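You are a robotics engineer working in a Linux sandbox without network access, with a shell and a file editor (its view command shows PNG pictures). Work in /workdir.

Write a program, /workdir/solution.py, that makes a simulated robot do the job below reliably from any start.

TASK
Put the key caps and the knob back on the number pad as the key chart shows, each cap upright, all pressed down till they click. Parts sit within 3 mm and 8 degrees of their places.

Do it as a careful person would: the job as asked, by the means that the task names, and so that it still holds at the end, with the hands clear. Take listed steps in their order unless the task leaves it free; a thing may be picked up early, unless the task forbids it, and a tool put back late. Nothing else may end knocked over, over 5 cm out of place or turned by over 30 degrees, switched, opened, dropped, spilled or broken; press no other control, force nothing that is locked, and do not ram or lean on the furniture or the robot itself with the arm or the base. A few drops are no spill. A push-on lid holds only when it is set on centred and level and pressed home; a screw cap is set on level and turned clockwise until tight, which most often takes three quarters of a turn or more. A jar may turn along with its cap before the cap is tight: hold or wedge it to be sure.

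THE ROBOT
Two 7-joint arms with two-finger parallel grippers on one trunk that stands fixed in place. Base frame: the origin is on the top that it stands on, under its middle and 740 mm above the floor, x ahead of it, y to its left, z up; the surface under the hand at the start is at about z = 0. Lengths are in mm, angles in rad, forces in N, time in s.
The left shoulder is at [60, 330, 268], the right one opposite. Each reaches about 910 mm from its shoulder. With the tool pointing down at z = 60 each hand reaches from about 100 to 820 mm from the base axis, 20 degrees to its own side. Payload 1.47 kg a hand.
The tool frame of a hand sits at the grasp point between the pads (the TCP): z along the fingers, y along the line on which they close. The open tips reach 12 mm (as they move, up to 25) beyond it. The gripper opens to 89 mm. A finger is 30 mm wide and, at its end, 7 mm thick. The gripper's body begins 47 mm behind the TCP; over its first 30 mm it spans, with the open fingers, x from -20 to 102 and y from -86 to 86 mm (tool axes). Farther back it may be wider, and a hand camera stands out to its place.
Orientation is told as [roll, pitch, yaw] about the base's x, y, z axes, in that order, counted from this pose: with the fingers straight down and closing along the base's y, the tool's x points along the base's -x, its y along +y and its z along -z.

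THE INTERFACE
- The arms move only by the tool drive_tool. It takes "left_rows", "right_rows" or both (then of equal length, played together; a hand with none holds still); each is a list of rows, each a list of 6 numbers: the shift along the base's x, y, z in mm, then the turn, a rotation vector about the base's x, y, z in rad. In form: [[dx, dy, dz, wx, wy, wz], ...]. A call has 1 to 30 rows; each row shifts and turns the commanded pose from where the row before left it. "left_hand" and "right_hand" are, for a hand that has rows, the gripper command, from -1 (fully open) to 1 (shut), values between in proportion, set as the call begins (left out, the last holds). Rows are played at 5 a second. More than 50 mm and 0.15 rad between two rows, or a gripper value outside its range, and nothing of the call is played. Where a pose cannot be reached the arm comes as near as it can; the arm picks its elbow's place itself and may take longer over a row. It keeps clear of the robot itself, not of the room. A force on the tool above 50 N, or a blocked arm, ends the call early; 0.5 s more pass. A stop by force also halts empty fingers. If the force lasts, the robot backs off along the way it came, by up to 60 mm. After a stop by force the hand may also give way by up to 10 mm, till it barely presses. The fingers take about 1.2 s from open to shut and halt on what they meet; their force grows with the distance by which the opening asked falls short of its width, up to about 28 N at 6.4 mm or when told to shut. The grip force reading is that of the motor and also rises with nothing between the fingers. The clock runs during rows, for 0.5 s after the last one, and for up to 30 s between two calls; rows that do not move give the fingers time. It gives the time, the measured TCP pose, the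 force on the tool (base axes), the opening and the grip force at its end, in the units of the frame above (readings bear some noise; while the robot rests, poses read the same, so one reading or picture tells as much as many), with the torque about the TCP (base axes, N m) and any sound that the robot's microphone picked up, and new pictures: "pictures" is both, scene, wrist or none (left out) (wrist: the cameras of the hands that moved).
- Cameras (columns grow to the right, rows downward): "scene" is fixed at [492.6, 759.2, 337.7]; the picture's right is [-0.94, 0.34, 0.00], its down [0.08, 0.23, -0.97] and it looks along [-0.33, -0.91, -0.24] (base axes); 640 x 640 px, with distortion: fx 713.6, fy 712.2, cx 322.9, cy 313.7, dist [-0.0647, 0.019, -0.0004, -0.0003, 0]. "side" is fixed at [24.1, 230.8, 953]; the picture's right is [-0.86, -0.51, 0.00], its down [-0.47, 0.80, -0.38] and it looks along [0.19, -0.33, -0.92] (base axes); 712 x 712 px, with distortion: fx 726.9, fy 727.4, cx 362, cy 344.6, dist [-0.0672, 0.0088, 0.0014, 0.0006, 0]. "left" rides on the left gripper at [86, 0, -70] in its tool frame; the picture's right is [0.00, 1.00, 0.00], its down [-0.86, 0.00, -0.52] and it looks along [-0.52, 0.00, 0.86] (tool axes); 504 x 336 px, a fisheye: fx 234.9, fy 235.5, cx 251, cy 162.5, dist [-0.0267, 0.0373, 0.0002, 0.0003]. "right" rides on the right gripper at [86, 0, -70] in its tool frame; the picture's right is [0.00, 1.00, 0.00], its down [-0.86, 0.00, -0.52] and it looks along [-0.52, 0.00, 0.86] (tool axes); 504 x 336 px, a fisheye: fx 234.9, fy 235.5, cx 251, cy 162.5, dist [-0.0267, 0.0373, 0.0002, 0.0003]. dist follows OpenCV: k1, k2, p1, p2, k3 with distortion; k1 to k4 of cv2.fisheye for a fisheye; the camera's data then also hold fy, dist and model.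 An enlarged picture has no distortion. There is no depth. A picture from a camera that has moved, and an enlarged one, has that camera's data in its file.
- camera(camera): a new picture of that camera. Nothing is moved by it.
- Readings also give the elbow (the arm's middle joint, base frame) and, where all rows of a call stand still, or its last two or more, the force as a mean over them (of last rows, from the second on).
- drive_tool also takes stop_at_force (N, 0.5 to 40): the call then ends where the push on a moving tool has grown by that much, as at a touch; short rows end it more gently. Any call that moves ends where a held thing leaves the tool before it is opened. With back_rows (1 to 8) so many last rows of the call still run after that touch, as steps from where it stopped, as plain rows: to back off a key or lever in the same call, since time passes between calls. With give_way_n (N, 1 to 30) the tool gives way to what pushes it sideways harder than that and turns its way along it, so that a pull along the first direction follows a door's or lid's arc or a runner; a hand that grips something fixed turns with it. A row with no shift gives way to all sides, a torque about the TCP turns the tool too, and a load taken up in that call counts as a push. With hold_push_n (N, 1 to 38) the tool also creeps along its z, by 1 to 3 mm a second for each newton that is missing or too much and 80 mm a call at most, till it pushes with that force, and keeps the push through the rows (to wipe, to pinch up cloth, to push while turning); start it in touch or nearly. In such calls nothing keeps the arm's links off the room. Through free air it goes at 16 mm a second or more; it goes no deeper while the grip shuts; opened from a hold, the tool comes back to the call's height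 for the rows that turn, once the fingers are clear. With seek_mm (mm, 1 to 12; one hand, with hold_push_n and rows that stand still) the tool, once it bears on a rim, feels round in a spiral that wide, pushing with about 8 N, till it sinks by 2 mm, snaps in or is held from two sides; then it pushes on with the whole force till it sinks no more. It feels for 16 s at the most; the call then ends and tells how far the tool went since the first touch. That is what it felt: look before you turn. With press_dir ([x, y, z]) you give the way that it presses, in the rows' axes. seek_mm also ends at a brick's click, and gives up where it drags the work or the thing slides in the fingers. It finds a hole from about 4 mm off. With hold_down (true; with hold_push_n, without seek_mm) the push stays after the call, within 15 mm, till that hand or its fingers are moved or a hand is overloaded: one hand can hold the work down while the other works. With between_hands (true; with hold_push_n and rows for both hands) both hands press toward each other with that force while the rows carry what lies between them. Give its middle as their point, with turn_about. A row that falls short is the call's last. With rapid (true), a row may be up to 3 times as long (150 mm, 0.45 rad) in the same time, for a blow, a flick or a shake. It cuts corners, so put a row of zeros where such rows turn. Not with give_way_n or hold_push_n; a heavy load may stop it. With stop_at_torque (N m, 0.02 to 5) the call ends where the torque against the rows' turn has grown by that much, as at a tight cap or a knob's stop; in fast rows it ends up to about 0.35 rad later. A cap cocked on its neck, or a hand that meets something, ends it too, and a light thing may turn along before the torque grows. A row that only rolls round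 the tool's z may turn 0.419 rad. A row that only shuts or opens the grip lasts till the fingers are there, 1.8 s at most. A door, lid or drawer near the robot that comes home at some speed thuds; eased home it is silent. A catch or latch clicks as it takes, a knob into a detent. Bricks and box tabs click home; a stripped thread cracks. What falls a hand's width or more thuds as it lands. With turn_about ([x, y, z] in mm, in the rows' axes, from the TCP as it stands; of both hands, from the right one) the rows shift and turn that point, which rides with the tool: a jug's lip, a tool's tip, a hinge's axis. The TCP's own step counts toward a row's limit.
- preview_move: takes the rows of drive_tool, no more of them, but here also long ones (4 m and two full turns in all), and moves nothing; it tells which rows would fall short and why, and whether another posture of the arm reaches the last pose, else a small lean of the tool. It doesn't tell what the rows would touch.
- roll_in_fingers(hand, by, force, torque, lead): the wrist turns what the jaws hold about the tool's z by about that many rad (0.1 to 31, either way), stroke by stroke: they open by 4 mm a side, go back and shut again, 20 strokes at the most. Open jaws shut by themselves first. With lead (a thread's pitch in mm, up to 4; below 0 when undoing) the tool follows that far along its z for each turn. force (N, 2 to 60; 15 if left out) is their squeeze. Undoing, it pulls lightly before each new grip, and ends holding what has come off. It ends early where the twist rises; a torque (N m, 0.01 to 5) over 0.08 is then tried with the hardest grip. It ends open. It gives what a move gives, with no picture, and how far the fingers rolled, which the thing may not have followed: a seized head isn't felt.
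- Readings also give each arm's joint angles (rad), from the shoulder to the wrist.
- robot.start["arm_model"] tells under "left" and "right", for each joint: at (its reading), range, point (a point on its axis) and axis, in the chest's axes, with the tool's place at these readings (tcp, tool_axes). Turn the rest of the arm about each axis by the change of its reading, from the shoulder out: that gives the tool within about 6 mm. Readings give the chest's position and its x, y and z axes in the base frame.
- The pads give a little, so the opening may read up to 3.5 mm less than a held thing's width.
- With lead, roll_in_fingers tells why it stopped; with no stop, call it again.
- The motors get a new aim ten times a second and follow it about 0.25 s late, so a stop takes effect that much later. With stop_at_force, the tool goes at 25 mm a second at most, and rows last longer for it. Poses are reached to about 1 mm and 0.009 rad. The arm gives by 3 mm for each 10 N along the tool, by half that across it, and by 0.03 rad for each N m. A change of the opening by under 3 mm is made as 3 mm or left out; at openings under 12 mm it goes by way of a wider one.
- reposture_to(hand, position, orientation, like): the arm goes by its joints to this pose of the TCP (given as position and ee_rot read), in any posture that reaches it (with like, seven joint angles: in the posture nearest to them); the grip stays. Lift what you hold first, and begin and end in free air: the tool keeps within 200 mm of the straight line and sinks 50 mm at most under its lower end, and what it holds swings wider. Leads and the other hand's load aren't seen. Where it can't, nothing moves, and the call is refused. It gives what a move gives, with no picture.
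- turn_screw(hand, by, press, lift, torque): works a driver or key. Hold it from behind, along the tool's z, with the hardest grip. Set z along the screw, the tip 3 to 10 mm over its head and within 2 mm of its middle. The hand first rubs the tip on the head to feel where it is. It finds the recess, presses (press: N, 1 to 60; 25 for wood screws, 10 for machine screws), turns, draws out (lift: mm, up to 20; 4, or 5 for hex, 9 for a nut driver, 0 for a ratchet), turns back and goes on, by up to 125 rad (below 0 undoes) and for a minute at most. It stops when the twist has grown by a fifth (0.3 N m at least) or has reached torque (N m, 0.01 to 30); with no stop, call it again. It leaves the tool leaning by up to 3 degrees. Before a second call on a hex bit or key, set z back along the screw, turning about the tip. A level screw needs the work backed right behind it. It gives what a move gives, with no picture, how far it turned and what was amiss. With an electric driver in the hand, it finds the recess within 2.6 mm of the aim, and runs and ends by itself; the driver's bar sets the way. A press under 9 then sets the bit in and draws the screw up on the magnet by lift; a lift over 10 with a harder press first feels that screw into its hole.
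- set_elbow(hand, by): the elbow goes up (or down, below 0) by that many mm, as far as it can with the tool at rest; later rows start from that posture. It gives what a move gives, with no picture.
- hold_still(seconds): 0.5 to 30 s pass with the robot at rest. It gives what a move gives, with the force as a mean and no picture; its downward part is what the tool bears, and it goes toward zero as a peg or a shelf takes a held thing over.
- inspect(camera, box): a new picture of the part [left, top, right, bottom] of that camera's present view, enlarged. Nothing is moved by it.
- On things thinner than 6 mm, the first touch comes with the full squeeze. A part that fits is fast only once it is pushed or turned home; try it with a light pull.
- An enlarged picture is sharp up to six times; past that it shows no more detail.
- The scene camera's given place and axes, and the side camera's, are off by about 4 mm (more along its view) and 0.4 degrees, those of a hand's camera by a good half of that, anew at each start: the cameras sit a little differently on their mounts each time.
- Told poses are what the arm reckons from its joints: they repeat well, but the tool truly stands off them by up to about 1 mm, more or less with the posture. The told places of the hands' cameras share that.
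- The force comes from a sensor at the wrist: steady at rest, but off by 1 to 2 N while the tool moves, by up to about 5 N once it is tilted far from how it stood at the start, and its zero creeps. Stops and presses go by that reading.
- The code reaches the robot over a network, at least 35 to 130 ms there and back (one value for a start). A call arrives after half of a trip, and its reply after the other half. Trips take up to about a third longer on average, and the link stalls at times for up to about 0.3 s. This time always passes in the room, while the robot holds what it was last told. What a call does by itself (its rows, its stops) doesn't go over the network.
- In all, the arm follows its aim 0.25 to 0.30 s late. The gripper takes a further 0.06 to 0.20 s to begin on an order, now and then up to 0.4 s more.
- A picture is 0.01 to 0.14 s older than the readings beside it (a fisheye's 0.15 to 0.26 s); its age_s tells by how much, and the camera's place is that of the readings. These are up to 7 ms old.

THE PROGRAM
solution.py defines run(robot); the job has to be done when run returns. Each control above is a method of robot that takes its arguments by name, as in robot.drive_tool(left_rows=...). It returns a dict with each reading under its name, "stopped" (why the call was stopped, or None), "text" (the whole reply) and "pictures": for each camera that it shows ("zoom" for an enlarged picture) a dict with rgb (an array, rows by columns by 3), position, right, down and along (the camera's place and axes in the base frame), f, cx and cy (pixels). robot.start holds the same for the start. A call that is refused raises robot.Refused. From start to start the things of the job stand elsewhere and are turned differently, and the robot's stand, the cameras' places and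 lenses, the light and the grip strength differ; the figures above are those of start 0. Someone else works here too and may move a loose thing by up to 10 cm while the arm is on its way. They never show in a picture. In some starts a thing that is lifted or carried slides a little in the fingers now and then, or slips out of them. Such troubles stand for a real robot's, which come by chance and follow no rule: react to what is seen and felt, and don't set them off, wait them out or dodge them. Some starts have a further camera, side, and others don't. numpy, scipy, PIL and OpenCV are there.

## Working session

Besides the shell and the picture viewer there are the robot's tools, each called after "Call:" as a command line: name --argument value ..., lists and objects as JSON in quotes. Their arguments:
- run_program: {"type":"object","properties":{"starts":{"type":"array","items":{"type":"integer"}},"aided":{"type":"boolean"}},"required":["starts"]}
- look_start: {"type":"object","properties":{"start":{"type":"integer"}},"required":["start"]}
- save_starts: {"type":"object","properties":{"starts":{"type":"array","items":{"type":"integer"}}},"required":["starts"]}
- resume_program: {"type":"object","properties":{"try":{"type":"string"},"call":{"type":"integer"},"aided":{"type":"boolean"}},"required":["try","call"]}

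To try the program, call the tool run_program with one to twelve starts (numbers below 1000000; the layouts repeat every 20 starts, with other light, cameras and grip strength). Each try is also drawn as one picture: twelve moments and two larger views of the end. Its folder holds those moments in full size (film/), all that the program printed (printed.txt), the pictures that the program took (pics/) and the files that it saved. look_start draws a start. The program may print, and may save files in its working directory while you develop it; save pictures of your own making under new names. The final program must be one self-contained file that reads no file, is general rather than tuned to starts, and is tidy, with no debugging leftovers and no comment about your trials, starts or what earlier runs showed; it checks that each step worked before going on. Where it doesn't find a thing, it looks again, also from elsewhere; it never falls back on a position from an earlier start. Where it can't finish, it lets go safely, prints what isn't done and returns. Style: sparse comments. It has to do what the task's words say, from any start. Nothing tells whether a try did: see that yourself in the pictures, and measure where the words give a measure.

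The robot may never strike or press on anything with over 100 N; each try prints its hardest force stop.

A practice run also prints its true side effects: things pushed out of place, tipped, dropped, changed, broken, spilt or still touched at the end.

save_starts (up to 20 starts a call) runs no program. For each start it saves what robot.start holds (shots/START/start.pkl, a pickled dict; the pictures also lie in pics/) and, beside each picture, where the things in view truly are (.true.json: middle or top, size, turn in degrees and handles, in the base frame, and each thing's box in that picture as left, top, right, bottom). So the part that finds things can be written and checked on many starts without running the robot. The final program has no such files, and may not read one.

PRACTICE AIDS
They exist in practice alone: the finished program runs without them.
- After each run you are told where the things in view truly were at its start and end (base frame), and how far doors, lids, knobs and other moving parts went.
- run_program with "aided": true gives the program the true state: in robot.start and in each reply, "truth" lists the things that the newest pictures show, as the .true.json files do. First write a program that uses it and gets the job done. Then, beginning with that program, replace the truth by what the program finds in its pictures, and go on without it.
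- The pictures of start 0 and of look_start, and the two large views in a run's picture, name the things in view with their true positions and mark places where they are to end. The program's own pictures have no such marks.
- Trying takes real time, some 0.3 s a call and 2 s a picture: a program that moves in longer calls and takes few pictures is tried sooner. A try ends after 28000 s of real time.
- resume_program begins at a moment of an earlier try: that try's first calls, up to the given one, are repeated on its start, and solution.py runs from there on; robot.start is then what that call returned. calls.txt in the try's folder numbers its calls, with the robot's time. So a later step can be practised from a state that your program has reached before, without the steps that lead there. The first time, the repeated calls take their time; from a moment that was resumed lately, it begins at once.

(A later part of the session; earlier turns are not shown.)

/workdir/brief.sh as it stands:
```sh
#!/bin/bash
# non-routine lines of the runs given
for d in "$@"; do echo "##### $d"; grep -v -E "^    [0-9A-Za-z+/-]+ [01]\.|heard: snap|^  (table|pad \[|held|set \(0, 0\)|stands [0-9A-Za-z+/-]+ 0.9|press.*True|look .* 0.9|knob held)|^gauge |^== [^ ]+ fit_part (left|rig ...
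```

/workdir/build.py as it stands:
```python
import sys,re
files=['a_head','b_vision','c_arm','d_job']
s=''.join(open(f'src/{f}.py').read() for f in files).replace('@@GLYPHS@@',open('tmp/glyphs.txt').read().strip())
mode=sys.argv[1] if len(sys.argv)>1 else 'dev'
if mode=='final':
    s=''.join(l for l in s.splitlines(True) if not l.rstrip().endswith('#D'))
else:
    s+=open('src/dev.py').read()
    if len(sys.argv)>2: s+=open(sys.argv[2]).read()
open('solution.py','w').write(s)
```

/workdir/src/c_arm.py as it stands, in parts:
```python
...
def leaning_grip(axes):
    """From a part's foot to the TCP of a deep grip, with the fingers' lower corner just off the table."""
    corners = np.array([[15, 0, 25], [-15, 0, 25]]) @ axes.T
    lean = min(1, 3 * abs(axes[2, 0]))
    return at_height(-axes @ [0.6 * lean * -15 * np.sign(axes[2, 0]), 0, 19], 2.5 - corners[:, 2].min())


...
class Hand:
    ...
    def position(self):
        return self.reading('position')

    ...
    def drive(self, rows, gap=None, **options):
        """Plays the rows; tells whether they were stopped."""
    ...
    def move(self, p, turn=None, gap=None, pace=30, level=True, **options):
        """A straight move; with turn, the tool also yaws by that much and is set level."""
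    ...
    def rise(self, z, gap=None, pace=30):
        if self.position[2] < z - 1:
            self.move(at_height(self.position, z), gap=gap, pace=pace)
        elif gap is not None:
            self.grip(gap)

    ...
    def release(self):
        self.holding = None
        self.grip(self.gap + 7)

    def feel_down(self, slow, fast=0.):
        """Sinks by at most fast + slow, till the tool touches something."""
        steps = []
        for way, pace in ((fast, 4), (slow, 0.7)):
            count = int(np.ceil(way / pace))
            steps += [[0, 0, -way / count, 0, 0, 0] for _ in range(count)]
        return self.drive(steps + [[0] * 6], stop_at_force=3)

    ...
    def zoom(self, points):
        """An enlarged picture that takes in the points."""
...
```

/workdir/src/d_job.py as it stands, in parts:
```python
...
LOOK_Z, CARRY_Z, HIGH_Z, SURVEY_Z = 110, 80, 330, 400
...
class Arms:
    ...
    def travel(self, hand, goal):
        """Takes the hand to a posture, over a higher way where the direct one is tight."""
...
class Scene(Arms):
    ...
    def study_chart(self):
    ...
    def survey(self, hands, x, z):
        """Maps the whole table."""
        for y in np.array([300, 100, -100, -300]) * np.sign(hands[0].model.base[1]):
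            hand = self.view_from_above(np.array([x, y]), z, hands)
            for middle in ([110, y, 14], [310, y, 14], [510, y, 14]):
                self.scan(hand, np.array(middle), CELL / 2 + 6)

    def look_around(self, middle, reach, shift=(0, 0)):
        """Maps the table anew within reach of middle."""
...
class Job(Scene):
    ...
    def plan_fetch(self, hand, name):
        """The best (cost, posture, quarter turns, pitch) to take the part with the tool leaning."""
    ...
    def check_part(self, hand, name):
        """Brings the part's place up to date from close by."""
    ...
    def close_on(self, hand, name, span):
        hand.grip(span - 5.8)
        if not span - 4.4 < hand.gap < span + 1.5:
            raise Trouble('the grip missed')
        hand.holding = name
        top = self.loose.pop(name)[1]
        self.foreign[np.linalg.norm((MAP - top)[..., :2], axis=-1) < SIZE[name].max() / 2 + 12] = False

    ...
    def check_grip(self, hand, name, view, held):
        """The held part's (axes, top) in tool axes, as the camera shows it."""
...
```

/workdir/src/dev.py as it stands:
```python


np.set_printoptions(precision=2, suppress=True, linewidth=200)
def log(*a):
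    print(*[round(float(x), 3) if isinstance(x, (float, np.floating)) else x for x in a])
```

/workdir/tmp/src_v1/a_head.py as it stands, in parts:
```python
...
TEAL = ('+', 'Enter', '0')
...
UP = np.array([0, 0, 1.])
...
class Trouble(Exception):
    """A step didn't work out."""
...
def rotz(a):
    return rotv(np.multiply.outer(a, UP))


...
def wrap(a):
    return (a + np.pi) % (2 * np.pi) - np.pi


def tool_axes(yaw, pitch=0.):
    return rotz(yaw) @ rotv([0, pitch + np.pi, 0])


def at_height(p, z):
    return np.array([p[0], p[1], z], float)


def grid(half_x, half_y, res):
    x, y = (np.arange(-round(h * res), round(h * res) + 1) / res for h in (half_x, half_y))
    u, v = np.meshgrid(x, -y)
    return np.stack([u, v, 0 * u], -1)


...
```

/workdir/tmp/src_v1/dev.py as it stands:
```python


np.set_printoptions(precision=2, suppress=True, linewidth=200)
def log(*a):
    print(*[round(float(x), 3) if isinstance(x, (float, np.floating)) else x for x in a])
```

```bash
cd /workdir && W=220 ./brief.sh runs/014_start5 runs/014_start1 runs/014_start6 | head -120; head -40 runs/014_start5/calls.txt | cut -c1-250
```

```text
##### runs/014_start5
chart 0.856 [462.18 160.93 -1.67 0.51 6.36]
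read 0.955 []
found 17 missing ['+', 'Enter'] [[ 6.94, 20. ], [209.82, 117.82], [317.27, 45.94], [ 366.33, -127.39], [ 261.99, -149.28]]
 above [ 70. -313. 290.] left the camera cannot get there
pad 7.468 [0, 0] [ 74.67 -317.08 0. 0.85]
 reposture off [-0.1 -0. 0. 0.95 0. 2.19 -1.5 ] [ 1.37 -0.01 -1.45 0.95 -0.01 2.19 -1.49]
 reposture off [-0.26 -0.46 0. 2.15 0.21 1.64 -2.32] [ 0.85 -0.13 -0.96 1.36 0.07 2.04 -1.7 ]
 above [ 330. -300. 430.] right stopped (right hand): the arm was blocked; the commanded pose is now the measured one
survey again ['6', '4', 'Del', '8', 'x', '9', '/', '2', 'Num', '3', '1', 'Esc', '7', 'knob', '5', '-', '0'] [[ 368.02, -125.82], [ 264.89, -147.29], [218.55, 113.01], [319.18, 48.84], [148.39, 228.76], [110.49, 197.73], 
pad 2.841 [10, 18] [270.81 93.55 -3.15 -1.92]
 reposture off [ 1.06 0.05 0. 2.35 -0. 0.74 -1.07] [ 0.8 0.06 0.26 2.35 -0.03 0.74 -1.05]
gauged [ 3.94 -1.97 -1.03] [267.46 94.54 0. -1.92]
 set (1.2, 0) [ 1.55 -0.76 24.82] True [ 0.78 -0.74 22.03] home 21.3 [-0.6 0.2 0.4]
 set (-1.2, 0) [-1.25 -0.16 24.42] True [-0.95 0.24 19.42] home 21.3 [-0.1 0. 0.4]
 ['stopped in row 4 (right hand): the held thing left the tool; the commanded pose is now the measured one'] [292.8 233.4 79.9]
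TROUBLE held x stopped in row 4 (right hand): the held thing left the tool; the commanded pose is now the measured one [292.8 233.4 79.9] 12.7
TROUBLE x stopped in row 4 (right hand): the held thing left the tool; the commanded pose is now the measured one
 now x ((0.96580803), [289.04, 230.19], (-0.986244314369543)) [[ 368.02, -125.82], [ 264.89, -147.29], [319.18, 48.84], [148.39, 228.76], [110.49, 197.73]]
== 4 fit_part right 21.173 [ 1.59 0.36 0. 1.93 -0. 0.85 1.49] 0 621.6
TROUBLE 4 it found no way there; nothing moved
 now 4 ((0.9735681), [ 49.11, 205.68], (1.6610426115702994)) [[ 368.02, -125.82], [ 264.89, -147.29], [319.18, 48.84], [ 28.93, 273.19]]
== 4 fit_part right 20.171 [ 1.59 0.36 0. 1.94 -0. 0.85 1.5 ] 0 631.8
TROUBLE 4 it found no way there; nothing moved
 now 4 ((0.97460884), [ 49.1 , 205.89], (1.6605387703594274)) [[ 368.02, -125.82], [ 264.89, -147.29], [319.18, 48.84], [ 29.68, 272.78]]
== 4 fit_part right 20.465 [ 1.59 0.36 0. 1.93 -0. 0.85 1.5 ] 0 643.4
TROUBLE 4 it found no way there; nothing moved
 now 4 ((0.9733505), [ 49.17, 205.84], (1.6612138366092575)) [[ 368.02, -125.82], [ 264.89, -147.29], [319.18, 48.84], [ 27.6 , 274.08]]
== 4 fit_part right 20.407 [ 1.59 0.36 0. 1.93 -0. 0.85 1.5 ] 0 654.9
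TROUBLE 4 it found no way there; nothing moved
 now 4 ((0.97458875), [ 49.19, 205.92], (1.660346484932501)) [[ 368.02, -125.82], [ 264.89, -147.29], [319.18, 48.84], [ 28.87, 273.47]]
== 4 fit_part right 20.528 [ 1.59 0.36 0. 1.93 -0. 0.85 1.5 ] 0 666.6
TROUBLE 4 it found no way there; nothing moved
 now 4 ((0.973847), [ 49.14, 206.06], (1.6595129709861804)) [[ 368.02, -125.82], [ 264.89, -147.29], [319.18, 48.84], [ 28.93, 273.36]]
== 4 fit_part right 20.705 [ 1.59 0.36 0. 1.93 -0. 0.85 1.5 ] 0 678.0
TROUBLE 4 it found no way there; nothing moved
 now 4 ((0.9742439), [ 48.71, 206.11], (1.6602124644565541)) [[ 368.02, -125.82], [ 264.89, -147.29], [319.18, 48.84], [ 28.85, 273.31]]
 ['stopped in row 9 (right hand): the held thing left the tool; the commanded pose is now the measured one'] [346.7 -4.9 79.5]
TROUBLE held knob stopped in row 9 (right hand): the held thing left the tool; the commanded pose is now the measured one [346.7 -4.9 79.5] 10.0
TROUBLE knob stopped in row 9 (right hand): the held thing left the tool; the commanded pose is now the measured one
 now knob None [[ 264.89, -147.29], [ 28.85, 273.31], [313.13, 49.67], [ 364.63, -126.66]]
survey again ['4', 'knob'] [[214.37, 107.29], [319.69, 44.16], [ 366.62, -127.68], [ 262.28, -149.57]]
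gauged [ 1.08 -0.62 1.4 ] [268.96 92.67 0. -1.92]
 stands [ 1.42 0.39 -0. ]
survey again ['4'] [[227.19, 403.49], [ 367.32, -129.09], [ 263.3 , -150.99]]
Not done: ['4', '+', 'Enter']
##### runs/014_start1
chart 0.868 [443.99 292.96 -1.73 0.51 7.56]
read 0.945 []
found 19 missing [] [[235.46, 108.8 ], [350.8, 44. ]]
pad 0.414 [10, 18] [295.98 89.05 3.7 -1.81]
gauged [-0.5 -0.35 4.14] [296.02 88.34 0. -1.81]
== x fit_part left 10.289 [-0.01 -0.43 0. 2.83 -0. 0.74 -1.87] 1 161.1
 set (1.2, 0) [-0.92 -1.28 25.03] True [-0.72 -0.98 21.13] home 21.3 [ 0.4 0.4 -0.2]
gauged [-0.04 1.03 -3.1 ] [296.38 89.86 0. -1.81]
== - fit_part left 17.421 [ 0.88 0.23 0. 2.12 0. 0.79 -2.01] 1 516.7
== knob fetch left 34.532 [ 0.82 0.66 0. 1.4 -0.18 1.27 -0.68] 0.0 -0.25 767.0
 put down knob [ 395.48 -110.91 17.84]
== knob fit_part left 11.934 [ 0.52 0.45 0.45 1.85 -0.24 0.9 -2.05] 2.5 791.5
 stands [-0.27 -0.04 0. ]
Not done: []
##### runs/014_start6
chart 0.926 [486.62 28.34 -1.5 0.5 3.7 ]
read 0.962 []
found 19 missing [] [[352.91, 375.05], [371.11, 373.23], [354.2, -25.5], [489.48, -55.69]]
pad 0.594 [10, 18] [293.85 4.28 1.73 -1.66]
gauged [-1.72 1.28 1.78] [294.93 5.82 0. -1.66]
TROUBLE Esc the grip missed
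 now Esc ((0.9911006), [444.08, 10.27], (-2.321402176469042)) [[352.91, 375.05], [371.11, 373.23], [347.69, -25.99], [491.42, -62.06]]
 ['stopped in row 8 (left hand): the held thing left the tool; the commanded pose is now the measured one'] [334.2 -84.2 80.2]
TROUBLE held - stopped in row 8 (left hand): the held thing left the tool; the commanded pose is now the measured one [334.2 -84.2 80.2] 12.8
TROUBLE - stopped in row 8 (left hand): the held thing left the tool; the commanded pose is now the measured one
 now - ((0.99042827), [ 338.96, -111.11], (-0.9161075118685689)) [[352.91, 375.05], [371.11, 373.23], [491.42, -62.06], [236.62, 4.54], [353.35, -24.7 ]]
gauged [-0.22 -0.7 -1.85] [298.03 8.14 0. -1.68]
 reposture off [ 0.44 0.02 0. 2.39 -0. 0.73 -1.91] [ 0.81 0.02 -0.37 2.39 0.02 0.73 -1.93]
 stands [1.62 0.6 0. ]
Not done: []
1 3.1 s reposture_to
2 9.1 s reposture_to
3 9.2 s camera
4 11.4 s inspect
5 14.1 s reposture_to
6 14.1 s inspect
7 14.8 s inspect
8 15.7 s inspect
9 18.3 s reposture_to
10 18.3 s inspect
11 19.8 s inspect
12 21.1 s inspect
13 23.2 s reposture_to
14 23.3 s inspect
15 24.1 s inspect
16 24.8 s inspect
17 26.9 s reposture_to
18 26.9 s inspect
19 27.0 s inspect
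20 27.2 s inspect
21 29.1 s reposture_to
22 29.1 s inspect
23 32.1 s reposture_to
24 34.5 s reposture_to
25 36.1 s reposture_to
26 38.0 s reposture_to
27 40.4 s reposture_to
28 40.4 s inspect
29 40.5 s inspect
30 40.6 s inspect
31 43.5 s reposture_to
32 45.9 s reposture_to
33 46.0 s inspect
34 46.3 s inspect
35 47.0 s inspect
36 48.7 s reposture_to
37 48.8 s inspect
38 49.8 s inspect
39 50.8 s inspect
40 53.9 s reposture_to
```

```bash
cd /workdir && cat > exp5.py <<'E'


def run(robot):
    job = Job(robot)
    job.study_chart()
    job.survey(job.hands, 300, SURVEY_Z)
    hand = job.hands[0]
    names = []
    for n in job.loose:
        if n not in TEAL and n != 'knob':
            cost, q, k, pitch = job.plan_fetch(hand, n)
            if cost < 6 and pitch == 0:
                names.append(n)
    log(names)
    for i in range(19):
        name = names[i % len(names)]
        try:
            cost, posture, quarters, pitch = job.plan_fetch(hand, name)
            hand.rise(LOOK_Z, gap=29)
            job.travel(hand, posture)
            top, yaw = job.check_part(hand, name)
            axes = tool_axes(yaw + (quarters + 1) * np.pi / 2, pitch)
            low = at_height(top, hand.table) + leaning_grip(axes)
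            hand.move(low, wrap(yaw + (quarters + 1) * np.pi / 2 - hand.yaw), level=False, pace=15)
            job.close_on(hand, name, 18)
            held = hand.axes.T @ rotz(yaw), hand.axes.T @ (top - hand.position)
            hand.move(at_height(hand.position, CARRY_Z), pace=15)
            away = (np.array([280, 0, 0]) - at_height(low, 0)); away *= 60 / np.linalg.norm(away)
            rows = np.tile(np.r_[away / 12, 0, 0, 0.02], (12, 1))
            if hand.drive(np.r_[rows, -rows, np.zeros((1, 6))]):
                raise Trouble('stopped')
            view = hand.zoom(grid(20, 20, 1 / 20) + hand.position - 20 * UP)
            try:
                held = job.check_grip(hand, name, view, held)
            except Trouble as t:
                log('ODD', i, t)
            hand.move(low + 22 * UP)
            hand.feel_down(8, 18)
            log('  down', i, hand.position[2] - low[2], hand.gap)
            hand.release()
            job.loose[name] = 0.9, top, yaw
        except Trouble as trouble:
            log('TROUBLE', i, name, trouble)
            p = hand.position
            hand.release()
            job.look_around(p, 100)
            if name not in job.loose:
                names.remove(name)
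E
python3 build.py dev exp5.py
```

```text
(no output)
```

Call:
run_program --starts '[2,3,5,6]'

```text
start 2: the program ran to its end; ended at 416 s after 224 calls; force stops 0; side effects: none; picture: runs/015_start2/film.png
truly, at the start (base frame, mm): number pad middle [313.0, -14.0, 15.0], turned -82.0 degrees; volume knob middle [491.0, -23.0, 9.0], turned 127.0 degrees; key cap middle [367.0, -104.0, 7.0], turned -126.0 degrees; key cap middle [207.0, -69.0, 7.0], turned -57.0 degrees; key cap middle [467.0, 123.0, 7.0], turned -124.0 degrees; key cap middle [349.0, 239.0, 7.0], turned -80.0 degrees; key cap middle [452.0, -60.0, 7.0], turned -144.0 degrees; key cap middle [245.0, -114.0, 7.0], turned -45.0 degrees; key cap middle [342.0, 156.0, 7.0], turned -175.0 degrees; key cap middle [316.0, 93.0, 7.0], turned -43.0 degrees; long key cap middle [420.0, -239.0, 7.0], turned -60.0 degrees; key cap middle [118.0, 83.0, 7.0], turned -76.0 degrees; key cap middle [216.0, -154.0, 7.0], turned -32.0 degrees; key cap middle [167.0, 115.0, 7.0], turned 135.0 degrees; key cap middle [440.0, -19.0, 7.0], turned 48.0 degrees; key cap middle [145.0, -46.0, 7.0], turned -19.0 degrees
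truly, at the end (base frame, mm): number pad middle [313.0, -14.0, 15.0], turned -82.0 degrees; volume knob middle [491.0, -23.0, 9.0], turned 127.0 degrees; key cap middle [367.0, -104.0, 7.0], turned -126.0 degrees; key cap middle [208.0, -68.0, 7.0], turned -58.0 degrees; key cap middle [466.0, 124.0, 7.0], turned -124.0 degrees; key cap middle [283.0, 226.0, 7.0], turned -82.0 degrees; key cap middle [451.0, -60.0, 7.0], turned -143.0 degrees; key cap middle [244.0, -115.0, 7.0], turned -45.0 degrees; key cap middle [340.0, 157.0, 7.0], turned -176.0 degrees; key cap middle [316.0, 93.0, 7.0], turned -42.0 degrees; long key cap middle [420.0, -239.0, 7.0], turned -60.0 degrees; key cap middle [118.0, 83.0, 7.0], turned -76.0 degrees; key cap middle [216.0, -155.0, 7.0], turned -31.0 degrees; key cap middle [167.0, 115.0, 7.0], turned 135.0 degrees; key cap middle [439.0, -18.0, 7.0], turned 48.0 degrees; key cap middle [146.0, -45.0, 7.0], turned -18.0 degrees
-0.12 13.3 ] was [ 0.34  0.26 13.3 ] free 0.975 [ 0.41 -0.13 12.26] [ 0.43 -0.5  -0.36] gap 16.9
  down 6 -0.3 16.9
  look Esc Esc 0.996 [ 367.18 -104.5    14.  ] [ 1.37  0.32 -0.  ] -126.098
  held Esc 0.951 [-1.32 -0.01 13.4 ] was [-0.34 -1.08 13.4 ] free 0.954 [-0.35 -0.01 12.45] [ 0.68  0.87 -0.8 ] gap 16.9
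  down 7 -0.2 16.9
  look 7 7 0.996 [ 244.04 -114.49   14.  ] [ 0.6  -0.07  0.  ] -44.852
  held 7 0.976 [-0.5  -0.11 14.3 ] was [ 0.12 -0.27 14.3 ] free 0.977 [ 0.31 -0.11 13.49] [ 0.06 -0.79 -0.03] gap 16.6
  down 8 0.5 16.6
  look 3 3 0.997 [ 292.24 -144.18   14.  ] [ 0.39  1.36 -0.  ] 176.259
  held 3 0.985 [-0.12  0.61 13.4 ] was [ 0.14 -0.67 13.4 ] free 0.987 [ 1.65  0.6  11.64] [ 0.73  0.08 -0.01] gap 16.9
  down 9 -0.2 16.9
  look 1 1 0.997 [439.77 -19.1   14.  ] [ 0.9  -0.37  0.  ] 47.838
  held 1 0.986 [-1.3  -0.18 13.3 ] was [-0.19  1.   13.3 ] free 0.988 [-0.26 -0.17 12.3 ] [-1.04  0.18  0.03] gap 16.9
  down 10 -0.2 16.9
  look - - 0.997 [451.05 -60.94  14.  ] [ 0.18 -1.16  0.  ] -143.692
  held - 0.974 [-1.89  0.02 12.9 ] was [-0.4   0.38 12.9 ] free 0.974 [-0.9   0.02 11.93] [ 0.7  -0.32  0.25] gap 16.9
  down 11 -0.5 16.9
  look x None 0.0 [349.56 239.09  14.  ] [0. 0. 0.] -80.498
TROUBLE 12 x it is not where it was seen
  look 8 8 0.998 [340.56 156.18  14.  ] [-0.74 -0.55 -0.  ] -175.814
  held 8 0.977 [-1.24 -0.5  13.8 ] was [-0.59  0.29 13.8 ] free 0.98 [ 0.15 -0.48 12.44] [0.33 0.4  0.15] gap 16.9
  down 13 0.1 16.9
  look 9 9 0.997 [316.11  92.07  14.  ] [ 0.85 -0.56  0.  ] -42.363
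  held 9 0.97 [-1.01 -0.   13.6 ] was [-0.37  0.33 13.6 ] free 0.971 [-0.1  -0.01 12.7 ] [-0.23 -0.41  0.16] gap 16.9
  down 14 -0.0 16.9
  look / / 0.996 [466.51 124.11  14.  ] [ 0.26  0.84 -0.  ] -124.478
  held / 0.974 [-0.83 -0.9  13.3 ] was [ 0.02  0.39 13.3 ] free 0.974 [ 0.19 -0.85 12.29] [0.26 0.62 0.08] gap 16.9
  down 15 -0.4 16.9
  look 2 2 0.994 [145.7  -45.32  14.  ] [0.43 0.34 0.  ] -18.652
  held 2 0.962 [-1.07 -0.29 14.2 ] was [ 0.6  -1.06 14.2 ] free 0.965 [ 0.24 -0.31 12.91] [ 0.52  0.12 -0.11] gap 16.6
  down 16 0.5 16.6
  look Num Num 0.995 [207.77 -67.37  14.  ] [ 0.84  1.15 -0.  ] -57.399
  held Num 0.966 [-1.1  -0.77 13.4 ] was [ 0.29  0.84 13.4 ] free 0.97 [ 0.03 -0.77 12.32] [-0.01  0.05 -0.15] gap 16.9
  down 17 -0.1 16.9
  look 5 5 0.998 [ 215.53 -154.36   14.  ] [0.27 0.13 0.  ] -31.094
  held 5 0.975 [-1.33 -0.22 13.8 ] was [ 0.32  0.95 13.8 ] free 0.979 [ 0.12 -0.23 12.36] [-0.19 -0.72  0.01] gap 16.9
  down 18 -0.0 16.9

start 3: the program ran to its end; ended at 449 s after 229 calls; force stops 0; side effects: none; picture: runs/015_start3/film.png
truly, at the start (base frame, mm): number pad middle [355.0, 4.0, 15.0], turned -101.0 degrees; volume knob middle [443.0, -158.0, 9.0], turned 94.0 degrees; key cap middle [346.0, -110.0, 7.0], turned -95.0 degrees; key cap middle [236.0, 2.0, 7.0], turned -75.0 degrees; key cap middle [375.0, 136.0, 7.0], turned -176.0 degrees; key cap middle [426.0, 204.0, 7.0], turned -150.0 degrees; key cap middle [234.0, -79.0, 7.0], turned -21.0 degrees; key cap middle [148.0, -123.0, 7.0], turned -17.0 degrees; key cap middle [421.0, 101.0, 7.0], turned -170.0 degrees; key cap middle [190.0, 39.0, 7.0], turned -70.0 degrees; long key cap middle [268.0, -288.0, 7.0], turned -60.0 degrees; key cap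 middle [102.0, 161.0, 7.0], turned 38.0 degrees; key cap middle [376.0, -167.0, 7.0], turned 31.0 degrees; key cap middle [181.0, 198.0, 7.0], turned 127.0 degrees; key cap middle [308.0, 98.0, 7.0], turned -126.0 degrees; key cap middle [307.0, 152.0, 7.0], turned 66.0 degrees
truly, at the end (base frame, mm): number pad middle [355.0, 4.0, 15.0], turned -101.0 degrees; volume knob middle [443.0, -158.0, 9.0], turned 94.0 degrees; key cap middle [346.0, -110.0, 7.0], turned -95.0 degrees; key cap middle [236.0, 1.0, 7.0], turned -75.0 degrees; key cap middle [376.0, 134.0, 7.0], turned -176.0 degrees; key cap middle [428.0, 202.0, 7.0], turned -150.0 degrees; key cap middle [234.0, -77.0, 7.0], turned -20.0 degrees; key cap middle [149.0, -125.0, 7.0], turned -16.0 degrees; key cap middle [418.0, 102.0, 7.0], turned -170.0 degrees; key cap middle [191.0, 40.0, 7.0], turned -69.0 degrees; long key cap middle [268.0, -288.0, 7.0], turned -60.0 degrees; key cap middle [102.0, 161.0, 7.0], turned 38.0 degrees; key cap middle [377.0, -169.0, 7.0], turned 31.0 degrees; key cap middle [181.0, 198.0, 7.0], turned 127.0 degrees; key cap middle [307.0, 98.0, 7.0], turned -125.0 degrees; key cap middle [306.0, 151.0, 7.0], turned 66.0 degrees
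0 16.5
  look 7 7 0.99 [ 145.29 -122.22   14.  ] [-6.53 -0.15 -0.  ] -16.456
  held 7 0.936 [ 1.55  0.31 13.29] was [ 0.06  0.15 13.3 ] free 0.978 [-2.06  0.31 16.91] [ 0.77 -0.5  -0.8 ] gap 16.8
  down 7 -0.1 16.8
  look 3 3 0.989 [231.5  -35.85  14.  ] [-4.    1.88 -0.  ] -151.403
  held 3 0.935 [ 1.44 -0.03 13.  ] was [-0.42 -0.8  13.  ] free 0.966 [-0.94 -0.04 15.35] [ 0.95  0.19 -0.13] gap 16.8
  down 8 -0.3 16.8
  look - - 0.989 [232.27 -81.05  14.  ] [-4.49 -3.36 -0.  ] -20.429
  held - 0.966 [ 1.74 -0.39 13.1 ] was [ 0.67 -0.55 13.1 ] free 0.986 [ 0.25 -0.39 14.54] [ 1.25  0.71 -0.57] gap 16.8
  down 9 -0.6 16.8
  look Esc Esc 0.978 [ 342.91 -108.96   14.  ] [-4.52 -0.73 -0.  ] -94.662
  held Esc 0.918 [ 0.98  0.28 14.3 ] was [-0.54  0.22 14.3 ] free 0.967 [-2.34  0.23 17.64] [ 0.63  0.08 -0.26] gap 16.5
  down 10 0.9 16.5
  look 5 5 0.99 [ 373.9  -164.77   14.  ] [-3.09  0.29 -0.  ] 30.944
  held 5 0.948 [ 3.19  0.09 13.18] was [ 1.4   0.44 13.19] free 0.981 [ 0.77  0.06 15.7 ] [-0.9   0.31  0.55] gap 16.5
  down 11 -0.3 16.5
  look x x 0.991 [429.26 203.13  14.  ] [ 0.68 -1.18 -0.  ] -149.708
  held x 0.957 [ 0.81 -1.06 13.4 ] was [-0.26  0.16 13.4 ] free 0.978 [-2.39 -1.03 16.58] [ 0.39 -0.25 -0.25] gap 16.5
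  down 12 -0.1 16.5
  look 9 9 0.992 [189.77  41.66  14.  ] [ 0.86 -0.77 -0.  ] -69.681
  held 9 0.949 [ 0.69 -0.13 13.2 ] was [-0.72 -0.28 13.2 ] free 0.964 [-1.35 -0.12 15.24] [ 0.29 -0.94 -0.04] gap 16.8
  down 13 -0.3 16.8
  look 2 2 0.99 [304.22 151.91  14.  ] [ 0.74 -0.91 -0.  ] 66.717
  held 2 0.926 [-0.31  0.34 13.1 ] was [-0.41 -1.09 13.1 ] free 0.953 [-4.22  0.29 16.99] [0.83 1.35 0.3 ] gap 16.8
  down 14 -0.4 16.8
  look / / 0.994 [371.98 134.5   14.  ] [ 0.27 -1.09 -0.  ] -176.234
  held / 0.94 [ 1.79  0.1  13.8 ] was [ 0.54  0.58 13.8 ] free 0.96 [-1.28 -0.06 16.95] [-0.33  0.63 -0.19] gap 16.5
  down 15 -0.0 16.5
  look 1 1 0.992 [305.84  99.19  14.  ] [ 0.12 -0.35 -0.  ] -125.36
  held 1 0.957 [-0.19  0.23 13.6 ] was [-0.8  -0.18 13.6 ] free 0.978 [-1.79  0.2  15.09] [ 1.45 -0.13  0.05] gap 16.5
  down 16 0.3 16.5
  look Num Num 0.982 [235.43   3.88  14.  ] [ 0.34 -0.34 -0.  ] -74.358
  held Num 0.895 [ 1.06  0.3  12.8 ] was [-0.31 -0.95 12.8 ] free 0.945 [-2.33  0.36 16.16] [ 0.08 -0.06  0.34] gap 16.8
  down 17 -0.5 16.8
  look 8 8 0.99 [418.34  98.76  14.  ] [-1.73  0.84 -0.  ] -169.911
  held 8 0.961 [ 1.4  -1.15 13.5 ] was [ 0.13  0.82 13.5 ] free 0.988 [-1.66 -1.16 16.66] [-0.33 -0.52 -0.21] gap 16.5
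  down 18 -0.0 16.5

start 5: the program ran to its end; ended at 424 s after 229 calls; force stops 0; side effects: none; picture: runs/015_start5/film.png
truly, at the start (base frame, mm): number pad middle [274.0, 91.0, 15.0], turned -110.0 degrees; volume knob middle [387.0, -75.0, 9.0], turned -166.0 degrees; key cap middle [399.0, 56.0, 7.0], turned -128.0 degrees; key cap middle [160.0, 96.0, 7.0], turned -76.0 degrees; key cap middle [394.0, 215.0, 7.0], turned 109.0 degrees; key cap middle [293.0, 233.0, 7.0], turned -81.0 degrees; key cap middle [349.0, -74.0, 7.0], turned -152.0 degrees; key cap middle [163.0, -24.0, 7.0], turned -9.0 degrees; key cap middle [340.0, 247.0, 7.0], turned 170.0 degrees; key cap middle [255.0, 217.0, 7.0], turned -46.0 degrees; long key cap middle [365.0, -127.0, 7.0], turned -71.0 degrees; key cap middle [49.0, 204.0, 7.0], turned 95.0 degrees; key cap middle [233.0, -52.0, 7.0], turned -18.0 degrees; key cap middle [146.0, 227.0, 7.0], turned -18.0 degrees; key cap middle [318.0, 190.0, 7.0], turned 94.0 degrees; key cap middle [153.0, 168.0, 7.0], turned 71.0 degrees
truly, at the end (base frame, mm): number pad middle [274.0, 91.0, 15.0], turned -110.0 degrees; volume knob middle [387.0, -75.0, 9.0], turned -166.0 degrees; key cap middle [399.0, 56.0, 7.0], turned -128.0 degrees; key cap middle [160.0, 96.0, 7.0], turned -76.0 degrees; key cap middle [395.0, 217.0, 7.0], turned 109.0 degrees; key cap middle [293.0, 233.0, 7.0], turned -81.0 degrees; key cap middle [352.0, -77.0, 7.0], turned -153.0 degrees; key cap middle [161.0, -25.0, 7.0], turned -10.0 degrees; key cap middle [340.0, 247.0, 7.0], turned 170.0 degrees; key cap middle [255.0, 217.0, 7.0], turned -46.0 degrees; long key cap middle [365.0, -127.0, 7.0],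 turned -71.0 degrees; key cap middle [49.0, 204.0, 7.0], turned 95.0 degrees; key cap middle [223.0, -51.0, 8.0], turned 32.0 degrees; key cap middle [146.0, 227.0, 7.0], turned -18.0 degrees; key cap middle [318.0, 190.0, 7.0], turned 94.0 degrees; key cap middle [153.0, 168.0, 7.0], turned 71.0 degrees
 -152.699
  held - 0.971 [-2.77  0.54 12.9 ] was [-0.48  0.36 12.9 ] free 0.984 [-0.01  0.57 10.28] [0.33 0.5  0.05] gap 16.7
  down 7 -0.5 16.7
  look / / 0.998 [396.   217.67  14.  ] [1.02 1.08 0.  ] 108.701
  held / 0.956 [-2.34  0.01 13.11] was [-0.52 -0.07 13.1 ] free 0.958 [-0.14  0.1  10.97] [0.27 0.63 0.07] gap 16.7
  down 8 -0.5 16.7
  look 7 7 0.994 [161.19 -25.5   14.  ] [-0.65 -0.6   0.  ] -9.855
  held 7 0.961 [-2.13  0.27 14.6 ] was [-0.33  0.49 14.6 ] free 0.974 [ 0.38  0.23 12.16] [-0.53 -0.76  0.43] gap 16.5
  down 9 1.0 16.5
  look 5 5 0.995 [234.23 -56.49  14.  ] [ 1.64 -2.43  0.  ] -17.662
  held 5 0.975 [-2.57  0.27 12.71] was [ 0.62  0.11 12.7 ] free 0.985 [-0.2   0.23 10.46] [ 0.16 -0.64 -0.36] gap 16.7
  down 10 -0.7 16.7
  look - - 0.997 [350.05 -76.65  14.  ] [ 0.25 -0.95  0.  ] -152.663
  held - 0.972 [-2.3   0.38 13.01] was [-0.08  0.58 13.  ] free 0.982 [ 0.21  0.41 10.61] [0.14 0.69 0.09] gap 16.7
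  down 11 -0.4 16.7
  look / / 0.998 [395.43 218.54  14.  ] [-0.57  0.86  0.  ] 109.139
  held / 0.959 [-1.07  0.08 13.7 ] was [-0.17  0.72 13.7 ] free 0.962 [ 1.27  0.17 11.39] [0.29 1.04 0.06] gap 16.7
  down 12 0.2 16.7
  look 7 7 0.995 [160.63 -25.92  14.  ] [-0.56 -0.42  0.  ] -9.71
  held 7 0.968 [-1.89 -0.01 13.1 ] was [-0.44 -0.18 13.1 ] free 0.974 [-0.01 -0.04 11.3 ] [-0.28 -0.47  0.28] gap 16.7
  down 13 -0.6 16.7
  look 5 5 0.996 [233.14 -56.55  14.  ] [-1.09 -0.07  0.  ] -17.615
  held 5 0.976 [-1.48  0.45 13.41] was [ 0.15 -0.18 13.4 ] free 0.985 [ 0.64  0.42 11.35] [ 0.08 -0.92 -0.28] gap 16.7
  down 14 0.1 16.7
  look - - 0.996 [349.53 -78.06  14.  ] [-0.51 -1.41  0.  ] -152.781
  held - 0.964 [-1.18  0.77 13.2 ] was [ 0.81  0.7  13.2 ] free 0.978 [ 1.75  0.81 10.35] [0.23 0.73 0.06] gap 16.7
  down 15 -0.5 16.7
  look / / 0.998 [395.54 218.66  14.  ] [0.11 0.12 0.  ] 109.328
  held / 0.958 [-1.17  0.07 14.3 ] was [-0.33  0.09 14.3 ] free 0.96 [ 1.16  0.16 11.98] [ 0.11  1.03 -0.09] gap 16.5
  down 16 0.8 16.5
  look 7 7 0.994 [159.93 -25.92  14.  ] [-0.7 -0.   0. ] -9.905
  held 7 0.961 [-1.47 -0.08 12.71] was [-0.1   0.08 12.7 ] free 0.975 [ 1.19 -0.12 10.17] [ 0.35 -0.39 -0.05] gap 16.7
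  down 17 -0.7 16.7
  look 5 5 0.995 [234.39 -56.64  14.  ] [ 1.25 -0.09  0.  ] -17.418
    ['stopped in row 5 (left hand): the held thing left the tool; the commanded pose is now the measured one'] [233.7 -57.2  80.3]
TROUBLE 18 5 stopped in row 5 (left hand): the held thing left the tool; the commanded pose is now the measured one

start 6: the program ran to its end; ended at 442 s after 229 calls; force stops 0; side effects: none; picture: runs/015_start6/film.png
truly, at the start (base frame, mm): number pad middle [302.0, 6.0, 15.0], turned -95.0 degrees; volume knob middle [442.0, -149.0, 9.0], turned -162.0 degrees; key cap middle [431.0, -52.0, 7.0], turned -124.0 degrees; key cap middle [222.0, -114.0, 7.0], turned -110.0 degrees; key cap middle [411.0, 69.0, 7.0], turned 139.0 degrees; key cap middle [457.0, 192.0, 7.0], turned -131.0 degrees; key cap middle [348.0, -203.0, 7.0], turned -20.0 degrees; key cap middle [198.0, -71.0, 7.0], turned -50.0 degrees; key cap middle [244.0, 187.0, 7.0], turned -175.0 degrees; key cap middle [275.0, 96.0, 7.0], turned -74.0 degrees; long key cap middle [336.0, -285.0, 7.0], turned -56.0 degrees; key cap middle [191.0, 228.0, 7.0], turned -21.0 degrees; key cap middle [253.0, -180.0, 7.0], turned 13.0 degrees; key cap middle [383.0, 168.0, 7.0], turned -172.0 degrees; key cap middle [314.0, 147.0, 7.0], turned -112.0 degrees; key cap middle [217.0, 112.0, 7.0], turned 152.0 degrees
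truly, at the end (base frame, mm): number pad middle [302.0, 6.0, 15.0], turned -95.0 degrees; volume knob middle [442.0, -149.0, 9.0], turned -162.0 degrees; key cap middle [434.0, -54.0, 7.0], turned -124.0 degrees; key cap middle [223.0, -114.0, 7.0], turned -110.0 degrees; key cap middle [413.0, 68.0, 7.0], turned 139.0 degrees; key cap middle [457.0, 192.0, 7.0], turned -131.0 degrees; key cap middle [351.0, -205.0, 7.0], turned -20.0 degrees; key cap middle [207.0, 27.0, 7.0], turned -52.0 degrees; key cap middle [244.0, 187.0, 7.0], turned -175.0 degrees; key cap middle [315.0, 130.0, 8.0], turned 35.0 degrees; long key cap middle [336.0, -285.0, 7.0], turned -56.0 degrees; key cap middle [191.0, 228.0, 7.0], turned -21.0 degrees; key cap middle [254.0, -184.0, 7.0], turned 15.0 degrees; key cap middle [380.0, 166.0, 7.0], turned -171.0 degrees; key cap middle [319.0, 150.0, 7.0], turned -110.0 degrees; key cap middle [217.0, 112.0, 7.0], turned 152.0 degrees
3 [ 251.89 -181.43   14.  ] [ 0.84 -0.12  0.  ] 13.404
  held 5 0.959 [-1.01 -1.87 13.29] was [-0.28 -0.66 13.3 ] free 0.972 [ 1.47 -1.81 10.88] [ 0.41 -0.07 -0.26] gap 16.4
  down 7 -0.1 16.4
  look - - 0.995 [ 347.53 -204.55   14.  ] [ 0.21 -0.86  0.  ] -20.362
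  held - 0.975 [-1.32 -1.76 13.6 ] was [ 0.12 -0.42 13.6 ] free 0.989 [ 1.48 -1.74 10.82] [ 0.01 -0.04  0.03] gap 16.4
  down 8 0.3 16.4
  look Esc Esc 0.993 [430.78 -53.15  14.  ] [0.3  0.16 0.  ] -124.583
  held Esc 0.941 [-1.32 -2.09 12.4 ] was [-0.3   0.49 12.4 ] free 0.969 [ 1.43 -2.08  9.77] [-0.43 -0.03  0.23] gap 16.8
  down 9 -1.2 16.8
  look 6 6 0.996 [379.3 167.   14. ] [-1.41 -0.6   0.  ] -171.698
  held 6 0.979 [-1.99 -1.88 13.71] was [-0.41  0.8  13.7 ] free 0.988 [ 0.16 -1.85 11.57] [-0.14 -0.11 -0.42] gap 16.4
  down 10 0.2 16.4
  look 1 1 0.995 [315.36 144.99  14.  ] [ 1.23 -0.54  0.  ] -111.794
  held 1 0.979 [-0.66 -1.91 13.5 ] was [ 0.01 -0.16 13.5 ] free 0.987 [ 1.68 -1.94 11.24] [-0.29 -0.03 -0.02] gap 16.4
  down 11 0.1 16.4
  look 9 9 0.994 [277.03  95.98  14.  ] [ 1.17 -0.07  0.  ] -74.257
    ['stopped in row 24 (left hand): the held thing left the tool; the commanded pose is now the measured one'] [277.2  94.5  80.1]
TROUBLE 12 9 stopped
  look 3 3 0.992 [287.35 -86.14  14.  ] [ 2.07 -0.12  0.  ] 156.153
  held 3 0.962 [-1.16 -1.74 14.  ] was [ 0.09 -0.32 14.  ] free 0.977 [ 2.68 -1.7  10.25] [ 1.06 -0.01  0.06] gap 16.4
  down 13 0.4 16.4
  look Num Num 0.991 [ 221.72 -114.69   14.  ] [0.76 0.49 0.  ] -109.875
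  held Num 0.961 [-1.67 -1.56 12.7 ] was [-0.07 -0.11 12.7 ] free 0.98 [ 0.84 -1.59 10.29] [ 0.19 -0.22 -0.25] gap 16.8
  down 14 -0.7 16.8
  look 5 5 0.993 [ 252.75 -183.13   14.  ] [ 0.86 -1.7   0.  ] 14.164
  held 5 0.953 [-0.75 -2.35 13.61] was [-0.13 -0.62 13.6 ] free 0.971 [ 2.14 -2.28 10.78] [ 0.22  0.09 -0.47] gap 16.4
  down 15 -0.0 16.4
  look - - 0.994 [ 350.18 -205.61   14.  ] [ 2.65 -1.06  0.  ] -20.171
  held - 0.967 [-1.37 -1.52 13.29] was [ 0.09  0.07 13.3 ] free 0.99 [ 2.09 -1.49  9.85] [-0.08 -0.57 -0.5 ] gap 16.4
  down 16 0.0 16.4
  look Esc Esc 0.991 [431.71 -54.88  14.  ] [ 0.93 -1.73  0.  ] -124.661
  held Esc 0.943 [-2.58 -1.87 13.19] was [-0.45 -0.5  13.2 ] free 0.969 [ 0.17 -1.85 10.56] [-0.4  -0.22  0.23] gap 16.4
  down 17 -0.2 16.4
  look 6 6 0.997 [378.07 166.5   14.  ] [-2.65  1.27  0.  ] -171.606
  held 6 0.982 [-0.97 -1.07 13.5 ] was [ 0.53 -0.37 13.5 ] free 0.988 [ 0.93 -1.04 11.6 ] [-0.32 -0.19 -0.46] gap 16.4
  down 18 0.3 16.4
```

```bash
cd /workdir && for s in 2 3 5 6; do echo "## $s"; grep -E "left the tool|TROUBLE|ODD" runs/015_start$s/printed.txt | cut -c1-150; grep -E "^  down" runs/015_start$s/printed.txt | awk '{printf "%s ", $3}'; echo; grep -E "^  held" runs/015_start$s/printed.txt | head -7 | cut -c1-120; done
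```

```text
## 2
TROUBLE 0 x the grip missed
TROUBLE 12 x it is not where it was seen
0.3 -0.0 -0.7 -0.2 0.2 -0.3 -0.2 0.5 -0.2 -0.2 -0.5 0.1 -0.0 -0.4 0.5 -0.1 -0.0 
  held 8 0.979 [-1.06 -0.8  13.8 ] was [-0.22  0.25 13.8 ] free 0.982 [ 0.24 -0.78 12.52] [0.3  0.43 0.27] gap 16.6
  held 9 0.969 [-0.59  0.19 13.6 ] was [ 0.38 -0.06 13.6 ] free 0.971 [ 0.8   0.18 12.21] [ 0.63 -0.78 -0.34] gap 16.9
  held / 0.974 [ 0.35 -0.73 12.5 ] was [ 0.3  -0.37 12.5 ] free 0.975 [ 1.19 -0.7  11.68] [0.5  1.09 0.21] gap 16.9
  held 2 0.959 [-0.38 -0.24 13.1 ] was [ 0.37 -1.04 13.1 ] free 0.96 [ 0.04 -0.24 12.69] [ 0.38  0.59 -0.1 ] gap 16.9
  held Num 0.969 [-0.09 -0.52 13.8 ] was [ 0.16  0.77 13.8 ] free 0.972 [ 0.81 -0.52 12.91] [ 0.48 -0.2   0.03] gap 16.9
  held 5 0.974 [-0.64 -0.12 13.3 ] was [ 0.34  0.26 13.3 ] free 0.975 [ 0.41 -0.13 12.26] [ 0.43 -0.5  -0.36] gap 16.9
  held Esc 0.951 [-1.32 -0.01 13.4 ] was [-0.34 -1.08 13.4 ] free 0.954 [-0.35 -0.01 12.45] [ 0.68  0.87 -0.8 ] gap 16.9
## 3
-0.6 0.1 -0.0 0.2 0.2 -0.2 -0.0 -0.1 -0.3 -0.6 0.9 -0.3 -0.1 -0.3 -0.4 -0.0 0.3 -0.5 -0.0 
  held x 0.956 [ 1.74 -0.76 12.9 ] was [ 0.04  0.04 12.9 ] free 0.981 [-1.53 -0.72 16.17] [ 0.31 -0.4  -0.22] gap 16.8
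  held 9 0.946 [ 1.29  0.03 13.5 ] was [-0.18  0.43 13.5 ] free 0.961 [-0.94  0.04 15.74] [ 0.32 -0.21 -0.09] gap 16.5
  held 2 0.915 [ 1.19  0.04 13.4 ] was [-0.05 -0.4  13.4 ] free 0.944 [-1.93  0.01 16.6 ] [-0.29  0.53 -0.21] gap 16.5
  held / 0.937 [ 1.58  0.45 13.7 ] was [ 0.28  0.39 13.7 ] free 0.958 [-1.35  0.31 16.69] [-0.3   0.65 -0.17] gap 16.5
  held 1 0.952 [ 0.76  0.32 13.5 ] was [-0.08  0.27 13.5 ] free 0.974 [-0.81  0.29 14.98] [ 1.49 -0.2   0.07] gap 16.8
  held Num 0.92 [ 1.52  0.02 13.5 ] was [ 0.57  0.26 13.5 ] free 0.954 [-1.38  0.06 16.42] [ 0.47 -0.01  0.2 ] gap 16.5
  held 8 0.965 [ 1.99 -0.92 13.5 ] was [ 0.85  0.08 13.5 ] free 0.988 [-0.88 -0.94 16.48] [-0.23 -0.59 -0.19] gap 16.5
## 5
    ['stopped in row 5 (left hand): the held thing left the tool; the commanded pose is now the measured one'] [233.7 -57.2  80.3]
TROUBLE 18 5 stopped in row 5 (left hand): the held thing left the tool; the commanded pose is now the measured one
0.3 -0.4 -0.6 0.1 -0.2 -0.4 -0.5 -0.5 -0.5 1.0 -0.7 -0.4 0.2 -0.6 0.1 -0.5 0.8 -0.7 
  held / 0.959 [-1.7  -0.2  13.61] was [-0.63 -0.41 13.6 ] free 0.961 [ 0.43 -0.13 11.53] [0.4  0.54 0.17] gap 16.7
  held 7 0.964 [-1.3   0.24 13.3 ] was [-0.01  0.25 13.3 ] free 0.974 [ 0.95  0.21 11.15] [-0.01 -0.72  0.13] gap 16.7
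  held 5 0.966 [-2.96  0.23 13.29] was [ 0.3   0.33 13.3 ] free 0.982 [-0.15  0.19 10.61] [ 0.18 -1.12 -0.43] gap 16.7
  held - 0.967 [-0.45  0.53 13.7 ] was [ 0.16  0.68 13.7 ] free 0.98 [ 2.14  0.57 11.17] [0.23 0.27 0.06] gap 16.7
  held / 0.962 [-2.52  0.01 13.2 ] was [-0.57 -0.52 13.2 ] free 0.964 [-0.29  0.1  11.04] [0.28 0.95 0.05] gap 16.7
  held 7 0.963 [-2.02  0.19 13.2 ] was [-0.29  0.97 13.2 ] free 0.976 [ 0.49  0.14 10.8 ] [-0.24 -0.42  0.29] gap 16.7
  held 5 0.97 [-1.22  0.22 12.8 ] was [ 1.55  0.68 12.8 ] free 0.983 [ 1.32  0.17 10.34] [-0.05 -0.75 -0.26] gap 16.7
## 6
TROUBLE 4 7 the grip missed
    ['stopped in row 24 (left hand): the held thing left the tool; the commanded pose is now the measured one'] [277.2  94.5  80.1]
TROUBLE 12 9 stopped
0.1 -0.6 0.5 1.1 -0.0 0.6 -0.1 0.3 -1.2 0.2 0.1 0.4 -0.7 -0.0 0.0 -0.2 0.3 
  held 6 0.978 [-1.65 -2.   13.81] was [ 0.13  0.27 13.8 ] free 0.988 [ 0.37 -1.97 11.8 ] [ 0.14 -0.15 -0.44] gap 16.4
  held 1 0.978 [-0.91 -1.8  12.9 ] was [-0.32  0.22 12.9 ] free 0.986 [ 1.33 -1.82 10.76] [ 0.04  0.24 -0.13] gap 16.8
  held 9 0.957 [-0.68 -1.21 14.2 ] was [ 0.05  0.51 14.2 ] free 0.975 [ 2.4  -1.21 11.16] [ 0.18  0.02 -0.04] gap 16.4
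  held / 0.976 [-1.5  -1.95 14.4 ] was [-0.23 -0.5  14.4 ] free 0.978 [ 0.33 -1.9  12.69] [ 0.05 -0.52  0.14] gap 16.4
  held 3 0.968 [-2.44 -1.8  13.39] was [-0.83  0.02 13.4 ] free 0.983 [ 1.36 -1.76  9.78] [ 0.93 -0.05  0.14] gap 16.4
  held Num 0.957 [-2.41 -1.33 14.  ] was [-0.24 -0.39 14.  ] free 0.981 [ 0.49 -1.37 11.21] [ 0.27 -0.16 -0.36] gap 16.4
  held 5 0.959 [-1.01 -1.87 13.29] was [-0.28 -0.66 13.3 ] free 0.972 [ 1.47 -1.81 10.88] [ 0.41 -0.07 -0.26] gap 16.4
```

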